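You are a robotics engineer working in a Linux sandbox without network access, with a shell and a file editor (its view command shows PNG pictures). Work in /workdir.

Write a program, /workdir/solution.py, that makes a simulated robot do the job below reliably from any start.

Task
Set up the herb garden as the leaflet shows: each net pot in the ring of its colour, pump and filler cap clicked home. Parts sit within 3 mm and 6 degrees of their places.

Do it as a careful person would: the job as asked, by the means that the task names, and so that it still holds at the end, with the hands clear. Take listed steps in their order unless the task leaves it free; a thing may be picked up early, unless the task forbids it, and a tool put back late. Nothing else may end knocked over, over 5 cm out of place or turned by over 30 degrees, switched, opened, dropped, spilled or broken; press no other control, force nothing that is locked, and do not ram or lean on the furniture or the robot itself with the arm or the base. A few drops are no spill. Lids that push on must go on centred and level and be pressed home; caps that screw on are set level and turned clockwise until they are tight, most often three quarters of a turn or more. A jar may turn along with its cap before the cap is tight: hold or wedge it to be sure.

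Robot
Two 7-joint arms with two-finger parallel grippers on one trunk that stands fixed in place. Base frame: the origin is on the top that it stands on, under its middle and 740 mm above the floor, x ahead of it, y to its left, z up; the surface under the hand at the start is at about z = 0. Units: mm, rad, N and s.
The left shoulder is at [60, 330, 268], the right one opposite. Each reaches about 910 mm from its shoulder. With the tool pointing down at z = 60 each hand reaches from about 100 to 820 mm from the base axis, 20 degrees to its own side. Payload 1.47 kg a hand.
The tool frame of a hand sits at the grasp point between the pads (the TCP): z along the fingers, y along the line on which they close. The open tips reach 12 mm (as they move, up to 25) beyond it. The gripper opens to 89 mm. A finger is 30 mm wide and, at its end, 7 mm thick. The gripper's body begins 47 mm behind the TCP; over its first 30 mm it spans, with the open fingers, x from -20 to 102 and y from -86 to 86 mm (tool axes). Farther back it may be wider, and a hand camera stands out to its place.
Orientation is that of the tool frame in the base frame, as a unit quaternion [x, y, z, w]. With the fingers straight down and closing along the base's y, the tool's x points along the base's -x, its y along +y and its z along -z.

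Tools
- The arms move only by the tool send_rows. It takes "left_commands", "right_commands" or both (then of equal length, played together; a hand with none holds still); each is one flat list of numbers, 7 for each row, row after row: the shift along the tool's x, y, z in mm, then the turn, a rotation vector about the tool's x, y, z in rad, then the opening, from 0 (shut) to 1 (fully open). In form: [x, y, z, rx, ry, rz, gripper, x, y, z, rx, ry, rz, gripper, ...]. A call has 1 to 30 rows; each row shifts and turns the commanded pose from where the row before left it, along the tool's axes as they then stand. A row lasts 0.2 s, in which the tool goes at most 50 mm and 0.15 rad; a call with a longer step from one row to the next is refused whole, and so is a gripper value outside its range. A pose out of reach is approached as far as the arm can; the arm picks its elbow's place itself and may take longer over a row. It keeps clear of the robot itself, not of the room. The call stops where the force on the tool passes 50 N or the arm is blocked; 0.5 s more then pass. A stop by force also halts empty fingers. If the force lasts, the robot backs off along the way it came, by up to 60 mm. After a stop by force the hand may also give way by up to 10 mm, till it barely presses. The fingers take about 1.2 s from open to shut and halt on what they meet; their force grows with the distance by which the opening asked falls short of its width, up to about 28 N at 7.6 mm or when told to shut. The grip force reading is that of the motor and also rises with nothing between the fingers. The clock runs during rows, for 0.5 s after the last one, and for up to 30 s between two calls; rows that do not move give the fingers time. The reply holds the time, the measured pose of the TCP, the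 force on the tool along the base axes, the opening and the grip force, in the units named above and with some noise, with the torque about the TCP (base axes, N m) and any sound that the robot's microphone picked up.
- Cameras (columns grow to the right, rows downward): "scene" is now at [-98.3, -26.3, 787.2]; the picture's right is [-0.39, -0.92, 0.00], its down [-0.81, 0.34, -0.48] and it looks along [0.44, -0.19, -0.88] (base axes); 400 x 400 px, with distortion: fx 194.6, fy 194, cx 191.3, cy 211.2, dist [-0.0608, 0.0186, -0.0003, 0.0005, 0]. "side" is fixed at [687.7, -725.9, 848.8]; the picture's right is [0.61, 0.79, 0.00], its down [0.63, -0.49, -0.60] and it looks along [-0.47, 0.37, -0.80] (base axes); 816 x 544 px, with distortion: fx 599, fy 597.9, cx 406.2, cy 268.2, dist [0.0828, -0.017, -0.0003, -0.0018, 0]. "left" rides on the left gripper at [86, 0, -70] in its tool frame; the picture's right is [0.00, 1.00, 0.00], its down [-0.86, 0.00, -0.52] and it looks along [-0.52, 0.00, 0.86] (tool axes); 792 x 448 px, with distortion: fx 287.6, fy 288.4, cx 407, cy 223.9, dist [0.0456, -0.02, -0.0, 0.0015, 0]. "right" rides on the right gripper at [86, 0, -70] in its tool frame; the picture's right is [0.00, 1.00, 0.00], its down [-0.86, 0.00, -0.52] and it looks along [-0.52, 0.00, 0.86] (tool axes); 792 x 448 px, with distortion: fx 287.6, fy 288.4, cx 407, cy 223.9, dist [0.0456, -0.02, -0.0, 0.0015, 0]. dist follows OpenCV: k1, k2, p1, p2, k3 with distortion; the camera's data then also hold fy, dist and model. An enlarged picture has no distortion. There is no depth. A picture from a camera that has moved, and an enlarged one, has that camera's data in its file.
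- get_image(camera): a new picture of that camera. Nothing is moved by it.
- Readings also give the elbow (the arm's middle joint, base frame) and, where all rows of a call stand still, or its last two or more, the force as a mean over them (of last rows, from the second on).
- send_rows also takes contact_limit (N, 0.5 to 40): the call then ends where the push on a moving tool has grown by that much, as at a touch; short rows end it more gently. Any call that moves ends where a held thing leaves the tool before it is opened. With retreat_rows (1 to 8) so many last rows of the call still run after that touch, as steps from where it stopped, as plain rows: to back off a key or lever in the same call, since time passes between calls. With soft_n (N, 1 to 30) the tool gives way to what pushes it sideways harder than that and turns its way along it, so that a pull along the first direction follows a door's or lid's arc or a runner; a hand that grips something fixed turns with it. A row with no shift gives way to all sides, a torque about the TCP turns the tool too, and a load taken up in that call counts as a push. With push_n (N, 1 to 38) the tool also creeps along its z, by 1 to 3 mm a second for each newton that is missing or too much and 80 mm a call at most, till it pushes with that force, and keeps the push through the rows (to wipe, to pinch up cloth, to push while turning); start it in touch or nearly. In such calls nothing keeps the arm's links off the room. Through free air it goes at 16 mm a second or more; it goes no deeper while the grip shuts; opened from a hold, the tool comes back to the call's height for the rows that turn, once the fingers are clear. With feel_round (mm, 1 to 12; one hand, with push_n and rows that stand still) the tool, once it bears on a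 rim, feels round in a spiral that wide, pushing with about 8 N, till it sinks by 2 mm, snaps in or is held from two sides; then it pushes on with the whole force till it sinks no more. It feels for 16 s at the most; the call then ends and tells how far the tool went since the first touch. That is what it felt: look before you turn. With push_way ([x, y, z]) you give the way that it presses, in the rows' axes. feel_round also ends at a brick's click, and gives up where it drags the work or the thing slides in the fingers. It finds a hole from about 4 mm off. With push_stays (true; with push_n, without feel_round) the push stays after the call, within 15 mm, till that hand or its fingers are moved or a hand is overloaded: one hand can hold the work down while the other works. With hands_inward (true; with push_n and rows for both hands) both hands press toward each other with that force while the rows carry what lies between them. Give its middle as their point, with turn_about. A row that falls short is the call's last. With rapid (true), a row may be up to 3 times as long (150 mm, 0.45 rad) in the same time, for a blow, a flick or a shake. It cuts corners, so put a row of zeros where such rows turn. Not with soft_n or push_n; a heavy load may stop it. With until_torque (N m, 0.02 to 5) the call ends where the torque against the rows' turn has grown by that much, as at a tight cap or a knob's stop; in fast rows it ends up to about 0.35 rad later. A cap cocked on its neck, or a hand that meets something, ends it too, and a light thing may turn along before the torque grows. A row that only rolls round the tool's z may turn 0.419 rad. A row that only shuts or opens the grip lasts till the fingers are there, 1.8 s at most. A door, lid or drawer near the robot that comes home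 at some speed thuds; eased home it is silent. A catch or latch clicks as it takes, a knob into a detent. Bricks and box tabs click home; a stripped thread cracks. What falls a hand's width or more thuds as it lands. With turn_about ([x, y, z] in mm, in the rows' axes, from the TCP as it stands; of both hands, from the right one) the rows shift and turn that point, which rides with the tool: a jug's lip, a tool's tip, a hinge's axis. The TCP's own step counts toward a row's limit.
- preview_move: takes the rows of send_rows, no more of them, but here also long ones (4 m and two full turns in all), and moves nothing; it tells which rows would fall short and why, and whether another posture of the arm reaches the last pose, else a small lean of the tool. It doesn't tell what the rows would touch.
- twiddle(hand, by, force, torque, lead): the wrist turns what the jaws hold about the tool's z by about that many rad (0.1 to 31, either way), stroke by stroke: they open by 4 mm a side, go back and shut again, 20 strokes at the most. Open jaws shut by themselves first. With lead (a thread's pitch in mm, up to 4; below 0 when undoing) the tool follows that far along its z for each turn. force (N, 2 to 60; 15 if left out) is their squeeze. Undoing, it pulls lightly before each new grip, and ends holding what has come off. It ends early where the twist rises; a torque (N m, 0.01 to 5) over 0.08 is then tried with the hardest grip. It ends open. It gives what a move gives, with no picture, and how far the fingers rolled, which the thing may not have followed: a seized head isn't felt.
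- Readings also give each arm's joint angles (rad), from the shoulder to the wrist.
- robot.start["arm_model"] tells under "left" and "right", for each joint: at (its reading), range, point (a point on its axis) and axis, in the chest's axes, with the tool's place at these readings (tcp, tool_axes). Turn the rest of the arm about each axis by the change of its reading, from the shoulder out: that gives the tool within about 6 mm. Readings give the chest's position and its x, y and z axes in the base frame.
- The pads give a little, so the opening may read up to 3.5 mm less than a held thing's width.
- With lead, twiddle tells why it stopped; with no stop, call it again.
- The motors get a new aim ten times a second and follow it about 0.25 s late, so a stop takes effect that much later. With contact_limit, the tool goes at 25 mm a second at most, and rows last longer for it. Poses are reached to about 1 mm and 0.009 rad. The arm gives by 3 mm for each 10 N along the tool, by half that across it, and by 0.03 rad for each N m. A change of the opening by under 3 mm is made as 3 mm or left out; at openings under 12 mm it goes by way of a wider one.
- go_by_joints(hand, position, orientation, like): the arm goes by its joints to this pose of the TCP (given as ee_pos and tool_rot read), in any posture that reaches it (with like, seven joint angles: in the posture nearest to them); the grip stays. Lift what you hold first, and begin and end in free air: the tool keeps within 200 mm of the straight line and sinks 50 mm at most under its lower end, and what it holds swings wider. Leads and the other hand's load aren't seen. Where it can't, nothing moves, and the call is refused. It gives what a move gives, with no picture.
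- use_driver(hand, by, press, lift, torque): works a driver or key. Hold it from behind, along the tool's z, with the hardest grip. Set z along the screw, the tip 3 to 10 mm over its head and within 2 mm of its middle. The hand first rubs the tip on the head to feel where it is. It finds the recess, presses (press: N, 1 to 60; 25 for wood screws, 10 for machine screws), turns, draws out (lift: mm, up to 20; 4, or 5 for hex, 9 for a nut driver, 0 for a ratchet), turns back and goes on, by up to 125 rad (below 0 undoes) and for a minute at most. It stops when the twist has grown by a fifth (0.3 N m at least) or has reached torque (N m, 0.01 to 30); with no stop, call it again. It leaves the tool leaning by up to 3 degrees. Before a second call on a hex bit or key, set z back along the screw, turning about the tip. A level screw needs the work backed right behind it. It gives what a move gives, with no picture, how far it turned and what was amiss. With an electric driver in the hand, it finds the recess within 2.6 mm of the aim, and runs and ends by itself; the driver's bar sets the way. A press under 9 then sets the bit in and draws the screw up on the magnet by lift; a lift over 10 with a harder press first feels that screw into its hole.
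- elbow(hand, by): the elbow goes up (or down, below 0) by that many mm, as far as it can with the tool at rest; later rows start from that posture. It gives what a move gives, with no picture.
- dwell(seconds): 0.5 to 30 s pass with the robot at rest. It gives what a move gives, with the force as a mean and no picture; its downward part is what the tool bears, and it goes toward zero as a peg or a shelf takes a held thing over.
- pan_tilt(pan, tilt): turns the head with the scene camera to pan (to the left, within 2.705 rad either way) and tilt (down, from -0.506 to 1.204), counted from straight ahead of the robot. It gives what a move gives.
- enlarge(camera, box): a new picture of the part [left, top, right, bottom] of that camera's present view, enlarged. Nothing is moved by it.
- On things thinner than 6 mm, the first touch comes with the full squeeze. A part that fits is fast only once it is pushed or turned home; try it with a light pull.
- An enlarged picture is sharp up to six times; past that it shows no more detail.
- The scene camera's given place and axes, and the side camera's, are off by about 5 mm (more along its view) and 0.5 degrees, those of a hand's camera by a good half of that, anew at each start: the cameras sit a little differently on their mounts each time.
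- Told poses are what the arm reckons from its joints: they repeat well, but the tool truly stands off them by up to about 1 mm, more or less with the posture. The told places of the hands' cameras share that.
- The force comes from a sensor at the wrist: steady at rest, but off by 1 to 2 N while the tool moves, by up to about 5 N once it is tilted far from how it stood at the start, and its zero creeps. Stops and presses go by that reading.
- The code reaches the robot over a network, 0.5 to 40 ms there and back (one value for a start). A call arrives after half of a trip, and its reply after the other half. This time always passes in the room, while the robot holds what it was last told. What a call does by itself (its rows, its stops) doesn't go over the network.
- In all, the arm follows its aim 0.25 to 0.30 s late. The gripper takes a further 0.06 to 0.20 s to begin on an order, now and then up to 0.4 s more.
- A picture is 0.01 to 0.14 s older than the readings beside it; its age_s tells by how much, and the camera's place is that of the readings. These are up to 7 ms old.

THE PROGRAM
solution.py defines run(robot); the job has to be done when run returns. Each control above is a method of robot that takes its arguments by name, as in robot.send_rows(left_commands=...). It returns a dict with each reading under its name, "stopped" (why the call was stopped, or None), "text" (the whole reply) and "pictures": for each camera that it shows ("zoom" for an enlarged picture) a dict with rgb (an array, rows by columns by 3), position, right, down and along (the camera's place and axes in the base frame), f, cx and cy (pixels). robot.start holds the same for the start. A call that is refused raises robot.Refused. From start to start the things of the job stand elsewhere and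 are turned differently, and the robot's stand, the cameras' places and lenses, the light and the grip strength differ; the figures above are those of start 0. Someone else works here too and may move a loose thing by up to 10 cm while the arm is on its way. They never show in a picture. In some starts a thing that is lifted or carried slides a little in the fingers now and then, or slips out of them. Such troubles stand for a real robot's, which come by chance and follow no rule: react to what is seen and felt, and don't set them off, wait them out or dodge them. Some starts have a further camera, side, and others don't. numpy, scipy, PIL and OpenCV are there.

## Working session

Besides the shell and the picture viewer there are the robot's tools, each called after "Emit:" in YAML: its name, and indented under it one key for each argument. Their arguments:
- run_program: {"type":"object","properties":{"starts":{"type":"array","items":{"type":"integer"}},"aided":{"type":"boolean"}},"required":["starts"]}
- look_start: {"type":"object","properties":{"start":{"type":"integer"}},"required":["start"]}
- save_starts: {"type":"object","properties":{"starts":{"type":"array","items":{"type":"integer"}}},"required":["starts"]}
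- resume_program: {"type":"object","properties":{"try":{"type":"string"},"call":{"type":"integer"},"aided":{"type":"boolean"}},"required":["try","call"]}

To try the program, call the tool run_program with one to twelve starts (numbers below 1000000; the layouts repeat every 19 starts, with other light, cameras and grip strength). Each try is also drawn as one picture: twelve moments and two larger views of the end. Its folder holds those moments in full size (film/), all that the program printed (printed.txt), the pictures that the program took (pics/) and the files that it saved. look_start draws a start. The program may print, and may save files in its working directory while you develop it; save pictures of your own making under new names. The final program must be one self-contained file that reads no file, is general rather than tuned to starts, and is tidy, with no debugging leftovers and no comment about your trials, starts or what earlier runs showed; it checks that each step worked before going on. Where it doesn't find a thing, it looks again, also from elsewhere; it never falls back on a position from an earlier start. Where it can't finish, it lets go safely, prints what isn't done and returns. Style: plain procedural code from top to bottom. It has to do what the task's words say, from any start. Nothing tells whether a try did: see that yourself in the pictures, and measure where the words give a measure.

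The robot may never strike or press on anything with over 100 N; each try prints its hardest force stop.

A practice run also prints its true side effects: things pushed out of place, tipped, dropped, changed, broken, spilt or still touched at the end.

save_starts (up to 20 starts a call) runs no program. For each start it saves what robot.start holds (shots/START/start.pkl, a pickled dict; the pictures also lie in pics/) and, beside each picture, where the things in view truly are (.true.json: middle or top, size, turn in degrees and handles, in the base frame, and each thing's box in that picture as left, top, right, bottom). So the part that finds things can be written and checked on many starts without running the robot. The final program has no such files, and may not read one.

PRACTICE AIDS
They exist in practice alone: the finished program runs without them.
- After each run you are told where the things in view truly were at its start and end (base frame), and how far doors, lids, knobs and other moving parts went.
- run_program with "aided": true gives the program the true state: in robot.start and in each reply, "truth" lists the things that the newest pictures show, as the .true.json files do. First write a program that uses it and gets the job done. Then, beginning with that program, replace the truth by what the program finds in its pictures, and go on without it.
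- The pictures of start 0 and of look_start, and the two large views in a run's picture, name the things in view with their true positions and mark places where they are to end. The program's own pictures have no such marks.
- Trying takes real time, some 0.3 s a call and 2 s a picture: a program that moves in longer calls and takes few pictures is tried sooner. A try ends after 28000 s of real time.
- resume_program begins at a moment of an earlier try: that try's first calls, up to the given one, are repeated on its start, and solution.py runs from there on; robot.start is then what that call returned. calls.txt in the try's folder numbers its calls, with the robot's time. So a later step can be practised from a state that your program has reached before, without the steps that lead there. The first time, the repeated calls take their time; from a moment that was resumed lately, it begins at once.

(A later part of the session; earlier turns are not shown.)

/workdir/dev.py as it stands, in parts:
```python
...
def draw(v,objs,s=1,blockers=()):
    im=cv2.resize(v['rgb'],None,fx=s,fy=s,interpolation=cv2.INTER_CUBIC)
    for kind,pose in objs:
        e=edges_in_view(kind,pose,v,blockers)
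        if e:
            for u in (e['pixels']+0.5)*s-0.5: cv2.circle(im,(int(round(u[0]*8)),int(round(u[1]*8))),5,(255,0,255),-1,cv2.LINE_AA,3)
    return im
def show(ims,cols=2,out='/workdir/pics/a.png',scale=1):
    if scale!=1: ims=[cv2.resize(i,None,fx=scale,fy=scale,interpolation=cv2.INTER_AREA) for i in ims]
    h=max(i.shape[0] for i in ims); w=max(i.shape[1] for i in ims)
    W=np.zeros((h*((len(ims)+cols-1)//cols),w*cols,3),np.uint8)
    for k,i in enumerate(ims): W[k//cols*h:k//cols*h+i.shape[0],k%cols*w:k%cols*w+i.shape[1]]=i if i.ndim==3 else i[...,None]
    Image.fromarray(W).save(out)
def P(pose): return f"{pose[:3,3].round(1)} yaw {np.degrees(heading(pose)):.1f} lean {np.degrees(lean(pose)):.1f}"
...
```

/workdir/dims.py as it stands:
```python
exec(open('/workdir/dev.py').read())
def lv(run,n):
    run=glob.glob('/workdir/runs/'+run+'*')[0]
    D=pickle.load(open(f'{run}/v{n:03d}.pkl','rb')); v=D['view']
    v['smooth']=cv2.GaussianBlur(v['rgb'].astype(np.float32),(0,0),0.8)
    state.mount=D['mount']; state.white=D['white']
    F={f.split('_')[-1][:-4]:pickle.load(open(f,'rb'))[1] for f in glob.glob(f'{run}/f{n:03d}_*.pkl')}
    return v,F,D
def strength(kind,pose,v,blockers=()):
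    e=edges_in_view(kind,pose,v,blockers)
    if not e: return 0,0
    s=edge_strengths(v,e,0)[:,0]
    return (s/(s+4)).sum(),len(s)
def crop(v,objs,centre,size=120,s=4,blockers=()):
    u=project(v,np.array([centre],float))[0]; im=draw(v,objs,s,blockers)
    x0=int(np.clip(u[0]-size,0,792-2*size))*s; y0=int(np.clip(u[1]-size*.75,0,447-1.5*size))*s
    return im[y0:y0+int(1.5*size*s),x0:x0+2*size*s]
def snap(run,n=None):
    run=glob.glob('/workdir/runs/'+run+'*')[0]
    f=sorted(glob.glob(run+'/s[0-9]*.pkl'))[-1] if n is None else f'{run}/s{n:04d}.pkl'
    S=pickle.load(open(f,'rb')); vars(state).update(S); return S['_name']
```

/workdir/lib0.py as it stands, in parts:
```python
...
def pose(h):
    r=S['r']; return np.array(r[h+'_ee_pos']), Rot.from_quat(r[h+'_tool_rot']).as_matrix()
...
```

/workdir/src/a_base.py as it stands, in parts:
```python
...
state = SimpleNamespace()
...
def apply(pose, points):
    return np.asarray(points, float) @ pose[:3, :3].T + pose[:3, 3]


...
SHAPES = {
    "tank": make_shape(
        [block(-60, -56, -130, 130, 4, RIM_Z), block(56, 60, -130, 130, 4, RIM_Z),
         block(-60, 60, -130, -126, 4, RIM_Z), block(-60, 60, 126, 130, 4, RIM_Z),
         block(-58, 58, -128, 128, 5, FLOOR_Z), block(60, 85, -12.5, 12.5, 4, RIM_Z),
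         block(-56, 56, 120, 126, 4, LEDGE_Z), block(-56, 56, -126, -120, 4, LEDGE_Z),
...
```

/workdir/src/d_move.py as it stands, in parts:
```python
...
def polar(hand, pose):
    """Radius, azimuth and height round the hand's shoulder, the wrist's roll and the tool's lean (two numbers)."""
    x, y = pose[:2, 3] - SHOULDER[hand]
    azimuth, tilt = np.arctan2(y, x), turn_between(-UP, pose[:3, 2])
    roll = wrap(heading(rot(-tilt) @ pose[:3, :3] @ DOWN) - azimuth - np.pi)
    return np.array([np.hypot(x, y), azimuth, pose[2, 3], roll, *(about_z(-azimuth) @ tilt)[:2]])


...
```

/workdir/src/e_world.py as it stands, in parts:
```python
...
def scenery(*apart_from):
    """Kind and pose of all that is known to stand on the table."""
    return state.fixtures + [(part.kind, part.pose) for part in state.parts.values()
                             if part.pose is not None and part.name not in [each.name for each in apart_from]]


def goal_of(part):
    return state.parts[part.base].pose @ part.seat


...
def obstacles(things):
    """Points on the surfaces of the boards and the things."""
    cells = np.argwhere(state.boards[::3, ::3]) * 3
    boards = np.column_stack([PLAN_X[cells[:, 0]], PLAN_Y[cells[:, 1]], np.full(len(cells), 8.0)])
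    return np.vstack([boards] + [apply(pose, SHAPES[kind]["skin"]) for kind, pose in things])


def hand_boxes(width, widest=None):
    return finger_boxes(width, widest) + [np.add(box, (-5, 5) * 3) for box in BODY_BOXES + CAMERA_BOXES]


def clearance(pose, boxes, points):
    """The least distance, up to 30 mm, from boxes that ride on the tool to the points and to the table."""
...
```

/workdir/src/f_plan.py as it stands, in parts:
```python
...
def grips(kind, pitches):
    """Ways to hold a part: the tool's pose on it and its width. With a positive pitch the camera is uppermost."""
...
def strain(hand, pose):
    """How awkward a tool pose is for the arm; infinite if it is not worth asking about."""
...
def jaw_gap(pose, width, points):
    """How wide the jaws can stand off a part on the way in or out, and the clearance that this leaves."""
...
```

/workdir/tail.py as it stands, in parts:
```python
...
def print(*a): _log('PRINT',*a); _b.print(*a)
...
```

```bash
cd /workdir && cat > /tmp/t.py <<'E'
exec(open('dims.py').read())
snap('022_start1',529); part=state.parts['lamp']; pts=obstacles(scenery(part))
print([(k,P(p)) for k,p in state.fixtures[3:]])
for g in grips('lamp',(0,0.25,-0.25,0.45,-0.45)):
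    p=part.pose@g.pose; q=goal_of(part)@g.pose
    print(polar('left',p).round(2),round(strain('left',p),1),jaw_gap(p,g.width,pts),[ (k,round(jaw_gap(p,g.width,apply(x,SHAPES[k]['skin']))[1],1)) for k,x in state.fixtures[3:]],round(strain('left',q),1),jaw_gap(q,g.width,pts))
v,F,D=lv('022_start1',91); print(P(v['tool']),polar('left',v['tool']).round(2))
for k,x in scenery():
    c=clearance(v['tool'],hand_boxes(48),apply(x,SHAPES[k]['skin']))
    if c<30: print(k,c)
ims=[draw(lv('022_start1',n)[0],[f for f in state.fixtures[3:]]) for n in (91,100)]
show(ims,2)
E
python /tmp/t.py; grep -A2 "purple pot.*plan\|plan purple\|slipped" runs/022_start7/log.txt | grep -v preview | head -22 | cut -c1-190
```

```text
[('leaflet', '[514.5 120.2   0. ] yaw 0.1 lean 0.0'), ('rack', '[412.  337.6   8.2] yaw -9.9 lean 0.0')]
[408.84   0.4   50.12   1.46   0.31  -0.03] 0.6 (4.0, 0) [('leaflet', np.float64(22.3)), ('rack', 0)] 0.1 (8.0, np.float64(4.05066755063317))
[408.84   0.4   50.12  -1.68   0.31  -0.03] 0.8 (4.0, 0) [('leaflet', np.float64(22.3)), ('rack', 0)] 1.9 (8.0, np.float64(4.05066755063317))
[408.28   0.38  47.59   1.48   0.55  -0.05] 0.7 (4.0, 0) [('leaflet', np.float64(18.9)), ('rack', 0)] 0.1 (8.0, np.float64(5.782542460768662))
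[409.52   0.41  51.22  -1.69   0.06  -0.  ] 0.9 (4.0, 0) [('leaflet', np.float64(25.9)), ('rack', 0)] 1.9 (8.0, np.float64(3.2999999999999865))
[409.52   0.41  51.22   1.45   0.06  -0.  ] 0.6 (4.0, 0) [('leaflet', np.float64(25.9)), ('rack', 0)] 0.1 (8.0, np.float64(3.2999999999999865))
[408.28   0.38  47.59  -1.67   0.55  -0.05] 0.8 (4.0, 0) [('leaflet', np.float64(18.9)), ('rack', 0)] 1.9 (8.0, np.float64(5.782542460768674))
[407.92   0.37  44.62   1.48   0.75  -0.06] 0.7 (4.0, 0) [('leaflet', np.float64(16.5)), ('rack', 0)] 0.5 (8.0, np.float64(7.253853044736609))
[410.14   0.42  51.    -1.7   -0.14   0.02] 0.9 (4.0, 0) [('leaflet', np.float64(24.6)), ('rack', 0)] 1.9 (8.0, np.float64(3.2999999999999723))
[410.14   0.42  51.     1.44  -0.14   0.02] 0.6 (4.0, 0) [('leaflet', np.float64(24.6)), ('rack', 0)] 0.1 (8.0, np.float64(3.2999999999999723))
[407.92   0.37  44.62  -1.66   0.75  -0.06] 0.8 (4.0, 0) [('leaflet', np.float64(10.6)), ('rack', 0)] 2.3 (8.0, np.float64(7.253853044736591))
[322.1  89.5 127.2] yaw -93.2 lean 162.1 [355.77  -0.74 127.21  -0.88   0.24   0.2 ]
post 11.323745278527118
plug 21.009387400133573
dome 25.953200885365426
dome 5.710684326934085
dome 24.65766973738902
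[216 290s]  plan purple pot [188.3, -369.1, 14.6] yaw -179.9 lean 79.5 -> right w 42 pitch -1.70 polar [112.36, -0.38, 41.48, 0.25, 0.18, 0.37] rest [230.0, -708.1, 14.4] yaw 157.9 lean 79.1
[219 295s]    v45 purple pot e0.77 m1.61 [188.2, -369.4, 13.9] yaw 116.4 lean 79.8 | err [-0.3, 0.2, 0.8] true z [-15.0, 50.0] tilt 79
[222 299s]    jaws 38.0 -> 39.9 17.7
--
[232 310s]  plan purple pot [230.0, -707.9, 14.3] yaw 157.6 lean 79.0 -> right w 42 pitch 0.80 polar [380.95, -1.23, 40.5, -2.3, 0.43, -0.38] rest [210.0, -700.0, 0.0] yaw 180.0 lean 0.0 0.5
[235 317s]    v47 purple pot e0.92 m1.72 [227.9, -709.4, 12.8] yaw -22.3 lean 78.9 | err [-0.4, 0.8, 0.0] true z [-15.0, 50.0] tilt 79
[238 321s]    jaws 38.0 -> 42.2 18.4
--
[239 323s] PRINT the purple pot has slipped out
[249 332s]  search purple pot [161.1, -660.7, 44.3] yaw -180.0 lean 179.2 3.9s
[258 345s]  search purple pot [161.2, -660.4, 44.1] yaw 140.0 lean 179.7 4.9s
[259 345s]  plan purple pot [161.2, -660.4, 44.1] yaw 140.0 lean 179.7 -> NONE 3.0s
[260 345s]  plan purple pot [161.2, -660.4, 44.1] yaw 140.0 lean 179.7 -> NONE 2.3s
[260 345s] PRINT no hand can get at the purple pot
[269 364s]  search purple pot [161.1, -660.6, 44.1] yaw -180.0 lean 179.6 5.4s
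--
[279 378s]  plan purple pot [161.1, -660.4, 44.2] yaw 140.0 lean 179.5 -> NONE 2.3s
[280 378s]  plan purple pot [161.1, -660.4, 44.2] yaw 140.0 lean 179.5 -> NONE 1.7s
[280 378s] PRINT no hand can get at the purple pot
[289 395s]  search purple pot [161.0, -660.9, 44.1] yaw 100.0 lean 179.6 3.7s
--
[299 407s]  plan purple pot [161.2, -660.6, 44.2] yaw 140.0 lean 179.6 -> NONE 2.2s
```

View /workdir/pics/a.png

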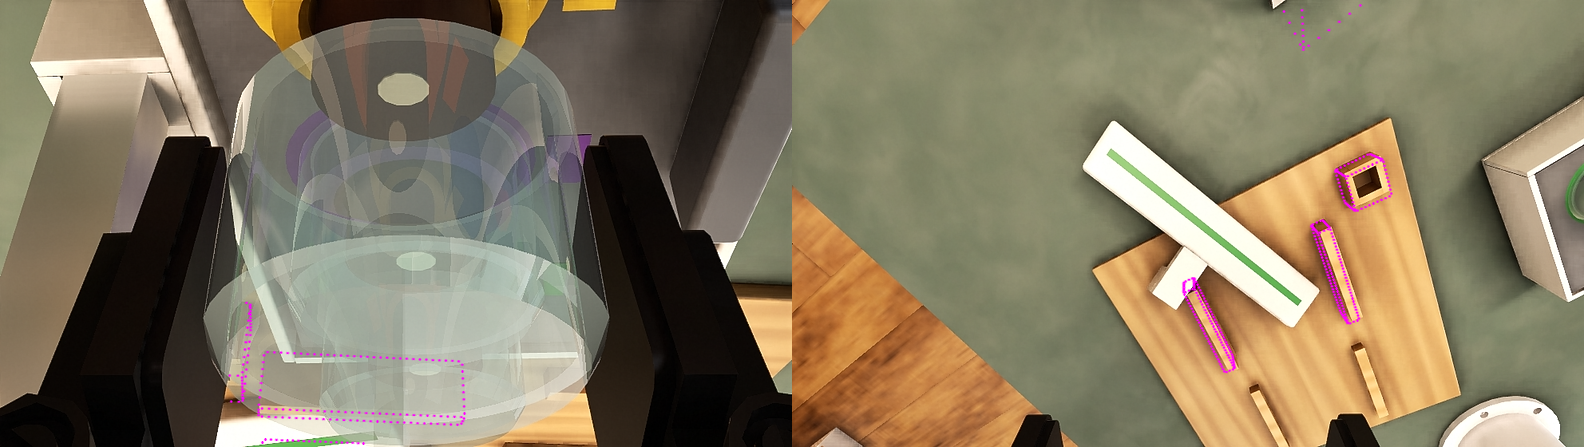

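```bash
cd /workdir && ls && wc -l src/*.py && cat build.py tail.py
```

```text
build.py
cal0.pkl
collect.py
dev.py
dev_fit.py
dev_models.py
dims.py
e1.py
ed.py
exp1.py
exp_deck.py
exp_post.py
lg.sh
lib0.py
mont.py
o1.txt
o2.txt
ov.py
pics
runs
shots
sm.py
sm2.sh
solution.py
src
src_v17
start0
t1.py
t10.py
t11.py
t12.py
t13.py
t14.py
t15.py
t16.py
t17.py
t18.py
t19.py
t2.py
t20.py
t3.py
t4.py
t5.py
t6.py
t7.py
t8.py
t9.py
tail.py
  235 src/a_base.py
  212 src/b_fit.py
  210 src/c_find.py
  116 src/d_move.py
  350 src/e_world.py
  187 src/f_plan.py
  359 src/g_hand.py
 1669 total
import glob,sys,base64,zlib
src=''.join(open(f).read() for f in sorted(glob.glob('/workdir/src/*.py')))
a=sys.argv[1:]
if a[:1]!=['final']:
    src+=open('/workdir/tail.py').read()
    src+='_RESUME=%r\n_COUNT=%d\n'%(base64.b64encode(zlib.compress(open(a[0],'rb').read())) if a else None,int(a[1]) if len(a)>1 else 99)
open('/workdir/solution.py','w').write(src)
compile(src,'solution.py','exec'); print(len(src.splitlines()),'lines')


# ---------------------------------------------------------------- development tail
import pickle as _pk, time as _tm, os as _os, traceback as _tb, builtins as _b
_LOG=open('log.txt','w'); _D=SimpleNamespace(calls=0,n=0,depth=0)
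def _P(p): return 'None' if p is None else f"{p[:3,3].round(1).tolist()} yaw {np.degrees(heading(p)):.1f} lean {np.degrees(lean(p)):.1f}"
def _log(*a): _b.print(f"[{_D.calls} {state.reading['time_s']:.0f}s]",*a,file=_LOG,flush=True)
def print(*a): _log('PRINT',*a); _b.print(*a)
class _Proxy:
    def __init__(s,r): s._r=r; s.start=r.start; s.Refused=r.Refused
    def __getattr__(s,n):
        f=getattr(s._r,n)
        def g(**k):
            _D.calls+=1; r=f(**k)
            if n=='enlarge': _D.truth=r.get('truth')
            if n=='send_rows':
                h='left' if 'left_commands' in k else 'right'; o={a:b for a,b in k.items() if 'commands' not in a and a!='push_way'}
                t=r['text']; extra=[l for l in t.split('\n') if not re.match(r'(time_s|left_|right_|chest|head)',l)]
                if 'push_n' in o or r['stopped'] and 'as was asked' not in t or 'heard' in t or 'short' in t:
                    _log('   rows',o,'pos',r[h+'_ee_pos'],'F',r[h+'_force'],'w',r[h+'_gripper_width'],'|',' '.join(extra)[:330])
            if n=='preview_move' and 'fall short' in r['text']: _log('   preview',r['text'][r['text'].find('fall short'):][:130])
            return r
        return g
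def _wrap(name,after=None,before=None):
    f=globals()[name]
    def g(*a,**k):
        t=_tm.process_time()
        if before: before(*a,**k)
        try: r=f(*a,**k)
        except Trouble as e: _log('  !!',name,e); raise
        if after: after(r,_tm.process_time()-t,*a,**k)
        return r
    globals()[name]=g
def _saveview(v,t,hand,points=None):
    _D.n+=1; v['id']=_D.n; _D.view=v; _D.over=v['rgb'].copy()
    _pk.dump(dict(view={k:x for k,x in v.items() if k not in('smooth','hsv')},mount=state.mount,white=getattr(state,'white',None),truth=getattr(_D,'truth',None),scenery=scenery(),width=jaw_width(hand),held=state.held and (state.held.part.kind,state.held.pose)),open(f'v{_D.n:03d}.pkl','wb'))
_wrap('take_view',_saveview)
def _T(kind,pose):
    T=getattr(_D,'truth',None)
    if isinstance(T,dict): T=T.get('things')
    T=[t for t in T or [] if t['name'].endswith(kind)]
    if not T: return ''
    m=middle(kind,pose); t=min(T,key=lambda t:np.linalg.norm(m-t['centre']))
    return f"| err {(m-t['centre']).round(1).tolist()} true z {t['foot_top_z']} tilt {t['tilt']}"
def _over(kind,pose,v,blockers):
    e=edges_in_view(kind,pose,v,blockers)
    for u in (e['pixels'] if e else []): cv2.circle(_D.over,(int(u[0]*8),int(u[1]*8)),6,(255,0,255),-1,cv2.LINE_AA,3)
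    cv2.imwrite(f"o{v['id']:03d}.jpg",_D.over[...,::-1])
    _pk.dump((kind,pose),open(f"f{v['id']:03d}_{kind}.pkl",'wb'))
def _merit(r,t,part,pose,views,blockers):
    if len(views)==1 and views[0] is _D.view:
        v=views[0]; _over(part.kind,pose,v,blockers)
        _log(f"   v{v['id']} {part.name} e{edge_support(part.kind,pose,views,blockers):.2f} m{r:.2f}",_P(pose),_T(part.kind,pose) if v is _D.view else '')
_wrap('merit',_merit)
_wrap('search',lambda r,t,part,*a,**k:_log(' search',part.name,_P(part.pose),f'{t:.1f}s'))
_wrap('calibrate',lambda r,t,h,tank,views:_log(' calibrate',h,len(views),state.mount[h][:3,3].round(1),(rotvec(state.mount[h])*1000).round(1),_P(r)))
_wrap('plan_move',lambda r,t,part,goal,**k:_log(' plan',part.name,_P(part.pose),'->',*([r.hand,'w',r.grip.width,'pitch %.2f'%np.arctan2(r.grip.pose[2,0],-r.grip.pose[2,2]),'polar',polar(r.hand,r.pick).round(2).tolist(),'rest',_P(r.rest)] if r else ['NONE']),f'{t:.1f}s'))
_wrap('set_jaws',lambda r,t,h,w:state.reading[h+'_grip_force']>3 and _log(f'   jaws {w:.1f} ->',jaw_width(h),state.reading[h+'_grip_force']))
def _mh0(view): _D.h0=state.held.pose
def _mh(r,t,view):
    k=state.held.part.kind; p=state.held.part.pose; _over(k,p,view,()); _log(f"   v{view['id']} in hand e{edge_support(k,p,[view]):.2f} d",(middle(k,state.held.pose)-middle(k,_D.h0)).round(1),(rotvec(state.held.pose@inverse(_D.h0))*1000).round(),_T(k,p))
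_wrap('measure_held',_mh,_mh0)
def _lu0(h,part): _D.l0=goal_of(part)@inverse(state.held.pose)
_wrap('line_up',lambda r,t,h,part:_log(f"   v{_D.n} line_up",(apply(goal_of(part)@inverse(state.held.pose)@inverse(_D.l0),goal_of(part)[:3,3])-goal_of(part)[:3,3]).round(2)),_lu0)
_wrap('lower',lambda r,t,h,p,*a:_log('   lower',*a,'off',(tool_pose(h)[:3,3]-p[:3,3]).round(2),'F',state.reading[h+'_force'],'' if state.reading['stopped'] else 'NOSTOP'))
_wrap('seated',lambda r,t,v,part:_log('  seated',part.name,r,(middle(part.kind,inverse(goal_of(part))@part.pose)-SHAPES[part.kind]['middle']).round(1),'lean %.1f'%np.degrees(lean(part.pose))))
_wrap('travel')
_wrap('find_tank',lambda r,t,v:_log(' search tank',_P(r),f'{t:.1f}s'))
def _snap(part):
    _log('== install',part.name+'?'*bool(part.done))
    _pk.dump({k:v for k,v in vars(state).items() if k not in('robot','reading')}|{'_name':part.name,'_n':_D.n,'_calls':_D.calls,'_lens':{h:{k:(v if k!='rgb' else v.shape) for k,v in state.robot.start['pictures'][h].items()} for h in HANDS}},open(f"s{_D.calls:04d}.pkl",'wb'))
_wrap('install',None,_snap)
_run=run
def run(robot):
    robot=_Proxy(robot)
    try:
        if not _RESUME: return _run(robot)
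        import base64,zlib
        S=_pk.loads(zlib.decompress(base64.b64decode(_RESUME))); name=S.pop('_name'); _D.n=S.pop('_n'); _D.calls=S.pop('_calls'); lens=S.pop('_lens')
        rd=dict(robot.start); robot.start=dict(rd,pictures={h:dict(l,rgb=np.zeros(l['rgb'],np.uint8)) for h,l in lens.items()})
        state.snapped=False; vars(state).update(S); state.robot,state.reading=robot,rd
        for p in state.parts.values(): vars(p).update({**dict(last_pose=None,base=None,done=False,clicked=False),**vars(p)})
        steps=list_steps(); k=[p.name for p in steps].index(name); k=[i for i,p in enumerate(steps) if p.name==name][-1] if state.parts[name].done else k
        for part in steps[k:k+_COUNT]:
            install(part)
    except Exception:
        _log(_tb.format_exc()); _b.print(_tb.format_exc()[-200:])
```

```bash
cd /workdir && cat src/a_base.py src/b_fit.py
```

```text
"""Sets up the herb garden: float, pump, deck, pots, plugs, domes, cap, post, lamp.

Every part is found and measured by fitting its shape to the edges in pictures of the hand cameras.
Poses are 4 x 4 matrices in the base frame; lengths are in mm and angles in rad.
"""
import re
from itertools import product
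from types import SimpleNamespace

import cv2
import numpy as np
from numpy.linalg import inv as inverse
from scipy.linalg import block_diag
from scipy.optimize import least_squares, linear_sum_assignment
from scipy.spatial import ConvexHull
from scipy.spatial.transform import Rotation

UP = np.array([0.0, 0.0, 1.0])
DOWN = np.diag([-1.0, 1.0, -1.0])
HANDS = ("left", "right")
SIDE = {"left": 1, "right": -1}
SHOULDER = {"left": np.array([60.0, 330.0]), "right": np.array([60.0, -330.0])}
FULL_WIDTH = 88.8

state = SimpleNamespace()


class Trouble(Exception):
    """A step did not work out, but may do so at another try."""


class Hopeless(Exception):
    """The job cannot be finished."""


# ---------------------------------------------------------------- poses

def rot(vector):
    return Rotation.from_rotvec(np.asarray(vector, float)).as_matrix()


def rotvec(matrix):
    return Rotation.from_matrix(matrix[:3, :3]).as_rotvec()


def about_z(angle):
    return rot([0, 0, angle])


def about_y(angle):
    return rot([0, angle, 0])


def frame(position=(0, 0, 0), axes=None):
    pose = np.eye(4)
    pose[:3, 3] = position
    if axes is not None:
        pose[:3, :3] = axes
    return pose


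def apply(pose, points):
    return np.asarray(points, float) @ pose[:3, :3].T + pose[:3, 3]


def shifted(pose, by):
    return frame(pose[:3, 3] + by, pose[:3, :3])


def unit(vector):
    return vector / np.maximum(np.linalg.norm(vector, axis=-1, keepdims=True), 1e-9)


def wrap(angle):
    return (angle + np.pi) % (2 * np.pi) - np.pi


def turn_between(a, b):
    """The rotation vector that takes direction a to direction b the shortest way."""
    axis = np.cross(a, b)
    return unit(axis) * np.arctan2(np.linalg.norm(axis), np.dot(a, b))


def angle_between(a, b):
    return np.linalg.norm(rotvec(a @ inverse(b)))


def heading(pose):
    return np.arctan2(pose[1, 0], pose[0, 0])


def lean(pose):
    """The angle between a part's own z axis and the vertical."""
    return np.arccos(np.clip(pose[2, 2], -1, 1))


def grid(xs, ys, zs=(0.0,)):
    return np.stack(np.meshgrid(xs, ys, zs, indexing="ij"), -1).reshape(-1, 3).astype(float)


# ---------------------------------------------------------------- shapes

def block(x0, x1, y0, y1, z0, z1):
    return grid((x0, x1), (y0, y1), (z0, z1))


def circle(radius, z, x=0.0, y=0.0, count=32):
    angles = np.arange(count) * 2 * np.pi / count
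    return np.stack([x + radius * np.cos(angles), y + radius * np.sin(angles), np.full(count, float(z))], 1)


def rectangle(x0, x1, y0, y1, z):
    return np.array([(x0, y0, z), (x1, y0, z), (x1, y1, z), (x0, y1, z)], float)


def lathe(*profile, x=0.0, y=0.0):
    return np.vstack([circle(radius, z, x, y) for radius, z in profile])


def hull_planes(corners):
    return np.unique(ConvexHull(corners).equations.round(5), axis=0)


def make_shape(solids, holes=(), spacing=1.5, white=False):
    """Samples the edges of convex solids and of holes or marks in their level faces.

    The top faces of a white shape are brighter than whatever borders on them.
    """
    edges = []
    for corners in solids:
        hull = ConvexHull(corners)
        for face, (triangle, neighbours) in enumerate(zip(hull.simplices, hull.neighbors)):
            for k, other in enumerate(neighbours):
                first, second = hull.equations[face, :3], hull.equations[other, :3]
                if other > face and first @ second < 0.9999:
                    off_top = second if first[2] > 0.99 else first if second[2] > 0.99 else 0 * UP
                    edges.append((*corners[np.delete(triangle, k)], first, second, off_top))
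    for outline in holes:
        edges += [(a, b, UP, UP, np.cross(UP, unit(b - a))) for a, b in zip(outline, np.roll(outline, -1, 0))]
    samples = []
    for a, b, *normals in edges:
        count = max(1, round(np.linalg.norm(b - a) / spacing))
        samples += [(a + (b - a) * (k + 0.5) / count, unit(b - a), *normals) for k in range(count)]
    points, ways, first, second, off_top = np.array(samples).transpose(1, 0, 2)
    bend = (first * second).sum(1)
    corners, hulls = np.vstack(solids), [hull_planes(solid) for solid in solids]
    inside, skin = [], [points[::max(1, round(3 / spacing))]]
    for solid, planes in zip(solids, hulls):
        low, high = solid.min(0), solid.max(0)
        filling = grid(*(np.linspace(a, b, int((b - a) / (2 * spacing)) + 3) for a, b in zip(low, high)))
        depth = -(filling @ planes[:, :3].T + planes[:, 3]).max(1)
        inside.append(filling[depth > 1])
        skin.append(filling[np.abs(depth) < 0.01])
    return {"points": points, "ways": ways, "first": first, "second": second, "darker": off_top * white,
            "sharp": (bend < 0.9) | (bend > 0.99995), "solids": solids, "corners": corners,
            "hulls": hulls, "inside": np.vstack(inside), "skin": np.vstack(skin),
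            "middle": (corners.min(0) + corners.max(0)) / 2, "radius": np.linalg.norm(np.ptp(corners, axis=0)) / 2}


def hidden(hulls, eye, points):
    """Which points lie behind any of the convex hulls as seen from the eye."""
    result = np.zeros(len(points), bool)
    for planes in hulls:
        start = planes[:, :3] @ eye + planes[:, 3] + 0.05
        slope = (points - eye) @ planes[:, :3].T
        crossing = -start / np.where(np.abs(slope) < 1e-9, 1e-9, slope)
        enter = np.where(slope < -1e-9, crossing, 0).max(1)
        leave = np.where(slope >= -1e-9, crossing, 1).min(1)
        result |= (enter < leave) & (enter < 0.999)
    return result


# Tank, deck and lamp have x towards their back and y along their length. The origin lies in the middle of a
# part's foot; that of the lamp lies on its top, over the socket.
RING_Y = (84.0, 28.0, -28.0, -84.0)
RING_X = 18.0
POT_COLOURS = ("yellow", "orange", "green", "purple")
FLOOR_Z, LEDGE_Z, RIM_Z = 8.0, 56.0, 64.5
CUP_AT = (-32.0, 100.0, FLOOR_Z)
PEG_AT = (-32.0, -50.0, FLOOR_Z)
FILLER_AT = (-33.0, -100.0, 5.0)
SOCKET_X, SOCKET_Z = 72.5, 20.0

SHAPES = {
    "tank": make_shape(
        [block(-60, -56, -130, 130, 4, RIM_Z), block(56, 60, -130, 130, 4, RIM_Z),
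         block(-60, 60, -130, -126, 4, RIM_Z), block(-60, 60, 126, 130, 4, RIM_Z),
         block(-58, 58, -128, 128, 5, FLOOR_Z), block(60, 85, -12.5, 12.5, 4, RIM_Z),
         block(-56, 56, 120, 126, 4, LEDGE_Z), block(-56, 56, -126, -120, 4, LEDGE_Z),
         lathe((15.6, FLOOR_Z), (15.6, 22), x=CUP_AT[0], y=CUP_AT[1]),
         lathe((4, FLOOR_Z), (4, 17), (3.2, 18), x=PEG_AT[0], y=PEG_AT[1])],
        [rectangle(SOCKET_X - 8.3, SOCKET_X + 8.3, -8.3, 8.3, RIM_Z), circle(13.4, 22, *CUP_AT[:2]),
         rectangle(-56, 56, -120, 120, FLOOR_Z + 0.1)[::-1]],
        spacing=3, white=True),
    "deck": make_shape(
        [block(-54.8, 54.8, -124.8, 124.8, 0, 5), block(-49.6, -38.4, -34.5, 34.5, 5, 22.5)],
        [circle(radius, 5, RING_X, y) for radius in (27, 18.8) for y in RING_Y]
        + [circle(4.8, 5, *CUP_AT[:2]), circle(9, 5, *FILLER_AT[:2])], spacing=3),
    "lamp": make_shape(
        [block(-75.5, -35.5, -109.7, 109.7, -13.6, 0), block(-35.5, 12.3, -12.3, 12.3, -14, 0),
         block(-12.3, 12.3, -12.3, 12.3, -38, -14)], [rectangle(-58.5, -52.5, -100, 100, 0)], spacing=3, white=True),
    "post": make_shape([np.vstack([block(-8, 8, -8, 8, 1.4, 168.6), block(-6.6, 6.6, -6.6, 6.6, 0, 170)])], spacing=2),
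    "float": make_shape([lathe((12, 0), (12, 25.5), (8, 29.5)), lathe((3, 29.5), (3, 67.7), (1, 70))]),
    "pump": make_shape([lathe((16, 0), (16, 26.5), (14.5, 28)), lathe((5, 28), (5, 39), (4, 40))]),
    "pot": make_shape([lathe((13.1, 0), (18, 34)), lathe((21.2, 34), (21.2, 44))], [circle(16.65, 44)]),
    "plug": make_shape([lathe((10.2, 0), (14.2, 36), (14.2, 54))], [circle(4, 54)]),
    "dome": make_shape([lathe((25, 0), (25, 32.5), (22, 36))]),
    "cap": make_shape([lathe((8.8, 0), (8.8, 5.3)), lathe((12.4, 5.3), (12.4, 16.5), (11, 18))]),
    "leaflet": make_shape([np.vstack([block(0, 150, -210, 210, 0, 3), block(140, 150, -210, 210, 285, 290)])],
                          spacing=8),
    "rack": make_shape([block(-14, 14, -14, 14, 0, 30), block(-110, -20, 35, 45, 0, 25),
                        block(-110, -20, 155, 165, 0, 25)], spacing=3),
    "column": make_shape([lathe((64, 0), (64, 12)), lathe((50, 12), (50, 160)), lathe((62, 160), (62, 330))], spacing=8),
    "pole": make_shape([lathe((50, 0), (50, 110)), lathe((18, 110), (18, 600))], spacing=8),
}


def tip_reach(width):
    """How far the fingertips reach beyond the TCP at an opening: they move on an arc."""
    return np.sqrt(55 ** 2 - (width / 2 - 9) ** 2) - 30.6


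def finger_boxes(width, widest=None):
    """Boxes (tool frame) that hold the fingers and their links at all openings from width to widest."""
    inner, outer = width / 2, (widest or width) / 2
    tip, back = tip_reach(max(width, 18)), tip_reach(widest or width)
    one = [(-15, 15, inner, outer + 7, back - 41, tip), (-10, 10, inner, outer + 14, back - 42, tip - 9),
           (-12, 12, inner + 2, outer + 24, back - 55, tip - 38),
           (-10, 10, inner + 10, min(outer + 52, 86), back - 85, tip - 52)]
    return one + [(x0, x1, -y1, -y0, z0, z1) for x0, x1, y0, y1, z0, z1 in one]


BODY_BOXES = [(-24, 24, -52, 52, -85, -47), (-38, 38, -55, 55, -185, -85), (-56, -30, -22, 22, -119, -79),
              (-48, 48, -48, 48, -300, -185)]
CAMERA_BOXES = [(72, 108, -14, 14, -100, -65), (30, 80, -8, 8, -130, -85)]


# ---------------------------------------------------------------- fitting shapes to pictures

def camera_pose(picture):
    axes = np.stack([picture["right"], picture["down"], picture["along"]], 1)
    return frame(picture["position"], Rotation.from_matrix(axes).as_matrix())


def make_view(hand, picture, width):
    """An enlarged (undistorted) picture with all that is needed to measure in it."""
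    told = camera_pose(picture)
    held_at = told @ inverse(state.camera_on_tool[hand])
    own = [block(*np.add(box, (-1, 1) * 3)) for box in finger_boxes(width) + BODY_BOXES[:1]]
    return {"hand": hand, "told": told, "tool": held_at, "own": [hull_planes(box) for box in own],
            "fingers": [apply(held_at, box) for box in own],
            "f": picture["f"], "centre": np.array([picture["cx"], picture["cy"]]), "rgb": picture["rgb"],
            "smooth": cv2.GaussianBlur(picture["rgb"].astype(np.float32), (0, 0), 0.8)}


def camera(view):
    return view["told"] @ state.mount[view["hand"]]


def project(view, points):
    local = apply(inverse(camera(view)), points)
    return view["centre"] + view["f"] * local[..., :2] / np.maximum(local[..., 2:], 1)


def in_sight(view, points, blockers=()):
    """Which points are in the picture and neither behind the hand nor behind a blocker (kind, pose)."""
    pixels = project(view, points)
    result = (pixels > 3).all(1) & (pixels < np.array(view["rgb"].shape[1::-1]) - 4).all(1)
    eye = camera(view)[:3, 3]
    for hulls, pose in [(view["own"], view["tool"])] + [(SHAPES[kind]["hulls"], pose) for kind, pose in blockers]:
        if result.any():
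            back = inverse(pose)
            result[result] = ~hidden(hulls, apply(back, eye), apply(back, points[result]))
    return result


def in_the_way(kind, pose, views, things):
    """Those of the things (kind, pose) that may hide some of a part in the views."""
    centre, radius = middle(kind, pose), SHAPES[kind]["radius"]
    sight = np.vstack([np.linspace(centre, camera(view)[:3, 3], 20) for view in views])
    return [(other, at) for other, at in things if other != "dome"
            and np.linalg.norm(sight - middle(other, at), axis=1).min() < radius + SHAPES[other]["radius"] + 10]


def edges_in_view(kind, pose, view, blockers=()):
    """The edge samples of a part that a view shows, or None.

    "rate" is how many pixels an edge moves along its normal for each mm that its point moves.
    """
    shape, seen_from = SHAPES[kind], camera(view)
    rays = apply(inverse(pose), seen_from[:3, 3]) - shape["points"]
    first, second = (rays * shape["first"]).sum(1) > 0, (rays * shape["second"]).sum(1) > 0
    chosen = np.flatnonzero((first != second) | (first & shape["sharp"]))
    chosen = chosen[in_sight(view, apply(pose, shape["points"][chosen]), [(kind, pose), *blockers])]
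    if len(chosen) < 8:
        return None
    points = apply(pose, shape["points"][chosen])
    pixels = project(view, points)
    along, darker = (project(view, points + 0.1 * shape[key][chosen] @ pose[:3, :3].T) - pixels
                     for key in ("ways", "darker"))
    normals = unit(along)[:, ::-1] * [-1, 1]
    local = apply(inverse(seen_from), points)
    rate = view["f"] / local[:, 2:] * np.column_stack([normals, -(normals * local[:, :2]).sum(1) / local[:, 2]])
    return {"points": points, "pixels": pixels, "normals": normals, "rate": rate @ seen_from[:3, :3].T,
            "falling": np.sign((darker * normals).sum(1)), "scale": view["f"] / np.median(local[:, 2])}


def edge_strengths(view, edges, count, step=1.0):
    """The change of colour across each edge sample, at offsets of -count to count steps along its normal."""
    offsets = np.arange(-count - 1, count + 2)[None, :, None] * step
    normals = edges["normals"]
    line = edges["pixels"][:, None] + offsets * normals[:, None]
    colours = sum(cv2.remap(view["smooth"], (line + beside * normals[:, None, ::-1] * [1, -1]).astype(np.float32),
                            None, cv2.INTER_LINEAR, borderMode=cv2.BORDER_REPLICATE) for beside in (-1.5, 0, 1.5))
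    change = (colours[:, 2:] - colours[:, :-2]) / 6
    falling = edges["falling"][:, None]
    return np.where(falling == 0, np.linalg.norm(change, axis=2), np.maximum(0, -falling * change.sum(2) / 1.7))


def edge_offsets(view, edges, count):
    """For each edge sample, the offset (pixels) of the likeliest edge near it, and how sure that edge is."""
    strength = edge_strengths(view, edges, count + 1)
    inner, offsets = strength[:, 1:-1], np.arange(-count, count + 1)
    peaks = (inner >= strength[:, :-2]) & (inner > strength[:, 2:]) & (inner > 1.5)
    merit = peaks * np.sqrt(np.minimum(inner, 20)) * np.exp(-0.5 * (offsets / (0.6 * count)) ** 2)
    rows, best = np.arange(len(merit)), merit.argmax(1)
    before, peak, after = (strength[rows, best + k] for k in range(3))
    found = merit[rows, best] > 0
    offset = offsets[best] + 0.5 * (before - after) / np.minimum(before - 2 * peak + after, -1e-6)
    return found * offset, found * np.minimum(peak / 6, 1)


def doubt(shift, turn, shift_axes=np.eye(3), turn_axes=np.eye(3)):
    """How far a pose may be off (one standard deviation): shifts along and turns about the given axes."""
    return block_diag(shift_axes[:3, :3] * shift, turn_axes[:3, :3] * turn)


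def middle(kind, pose):
    return apply(pose, SHAPES[kind]["middle"])


def nudged(kind, pose, twist):
    """The pose shifted by twist[:3] and turned by twist[3:] about the part's middle."""
    axes = rot(twist[3:]) @ pose[:3, :3]
    return frame(middle(kind, pose) + twist[:3] - axes @ SHAPES[kind]["middle"], axes)


def twist_rates(edges, about):
    return np.hstack([edges["rate"], np.cross(edges["points"] - about, edges["rate"])])


def rough_fit(kind, pose, views, spread, blockers=()):
    """Searches the whole spread, by random trials that narrow down, for the pose whose edges match best."""
    count, rates, tables = 24, [], []
    for view in views:
        edges = edges_in_view(kind, pose, view, blockers)
        if edges:
            rate = twist_rates(edges, middle(kind, pose)) @ spread
            step = max(0.6, 3 * np.percentile(np.linalg.norm(rate, axis=1), 90) / count)
            strength = edge_strengths(view, edges, count, step)
            rates.append(rate / step)
            tables.append(strength / (strength + 5 * max(1, step)))
    if not rates:
        return pose
    every = slice(None, None, 1 + sum(map(len, rates)) // 500)
    rates, table = np.vstack(rates)[every], np.vstack(tables)[every].astype(np.float32)
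    best, chance = np.zeros((1, 6)), np.random.default_rng(0)
    for blur, width in ((2.0, 1.0), (1.3, 0.4), (0.8, 0.15), (0.5, 0.06)):
        trials = best[chance.integers(len(best), size=1200)] + width * chance.normal(size=(1200, 6))
        columns = np.clip(np.rint(trials @ rates.T).astype(int) + count, 0, 2 * count)
        merit = cv2.GaussianBlur(table, (13, 1), blur)[np.arange(len(rates)), columns].mean(1)
        best = trials[np.argsort(0.002 * (trials ** 2).sum(1) - merit)[:15]]
    return nudged(kind, pose, spread @ best[0])


def edge_weights(edges, offset, sure, count):
    """Robust weights; all the samples of one view together count as about twenty independent ones."""
    noise = max(0.35, 0.08 * edges["scale"])
    return sure / (1 + (3 * offset / count) ** 2) ** 2 * min(1, 20 / len(sure)) / noise ** 2


def fit(kind, guess, views, spread, blockers=(), rough=1):
    """The pose, within about the spread of the guess, at which the part's edges lie on those in the views."""
    pose = guess
    for k in range(rough):
        pose = rough_fit(kind, pose, views, spread * 0.4 ** k, blockers)
    off = np.linalg.pinv(spread) @ np.r_[middle(kind, pose) - middle(kind, guess), rotvec(pose @ inverse(guess))]
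    for count in (5, 4, 3, 3):
        matrix, vector = np.eye(6), -off
        for view in views:
            edges = edges_in_view(kind, pose, view, blockers)
            if edges:
                offset, sure = edge_offsets(view, edges, count)
                rates = twist_rates(edges, middle(kind, pose)) @ spread
                weighted = rates.T * edge_weights(edges, offset, sure, count)
                matrix, vector = matrix + weighted @ rates, vector + weighted @ offset
        off = off + np.linalg.solve(matrix, vector)
        pose = nudged(kind, guess, spread @ off)
    return pose


def edge_support(kind, pose, views, blockers=()):
    """The share of the part's visible edges that the views confirm; each view may be a little off as a whole."""
    votes, total = 0, 10
    for view in views:
        edges = edges_in_view(kind, pose, view, blockers)
        if edges:
            slack = max(1.0, 0.35 * edges["scale"])
            offset, sure = edge_offsets(view, edges, int(2 * slack) + 2)
            shifts = grid(*[np.linspace(-1.2, 1.2, 7) * slack] * 2)[:, :2]
            votes += ((np.abs(offset - shifts @ edges["normals"].T) < 0.8 * slack) @ np.minimum(1, 2 * sure)).max()
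            total += len(offset)
    return votes / total


def calibrate(hand, tank, views):
    """Works out how a hand's camera truly sits on its mount, from views of the tank from all sides."""
    limits = np.r_[3, 3, 5, 0.006, 0.006, 0.006, 20, 20, 0.1]
    marks = rectangle(-60, 60, -100, 100, RIM_Z)
    singles = [fit("tank", tank, [view], doubt((4, 4, 5), (0.002, 0.002, 0.012)), rough=2) for view in views]
    targets = [project(view, apply(single, marks)) for view, single in zip(views, singles)]

    def use(unknowns):
        state.mount[hand] = frame(unknowns[:3], rot(unknowns[3:6]))
        return nudged("tank", tank, np.r_[unknowns[6:8], 0, 0, 0, unknowns[8]])

    def mark_misses(unknowns):
        points = apply(use(unknowns), marks)
        return np.r_[np.ravel([project(view, points) for view in views]) - np.ravel(targets), unknowns / limits]

    def edge_misses(unknowns, matches):
        pose = use(unknowns)
        return np.concatenate([weights * ((project(view, apply(pose, points)) - pixels) * normals).sum(1)
                               for view, points, pixels, normals, weights in matches] + [unknowns / limits])

    unknowns = least_squares(mark_misses, np.zeros(9), loss="cauchy", x_scale=limits).x
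    for count in (4, 3, 3):
        pose, matches = use(unknowns), []
        for view in views:
            edges = edges_in_view("tank", pose, view)
            if edges:
                offset, sure = edge_offsets(view, edges, count)
                matches.append((view, apply(inverse(pose), edges["points"]),
                                edges["pixels"] + offset[:, None] * edges["normals"], edges["normals"],
                                np.sqrt(edge_weights(edges, offset, sure, count))))
        unknowns = least_squares(edge_misses, unknowns, x_scale=limits, args=(matches,)).x
    return use(unknowns)
```

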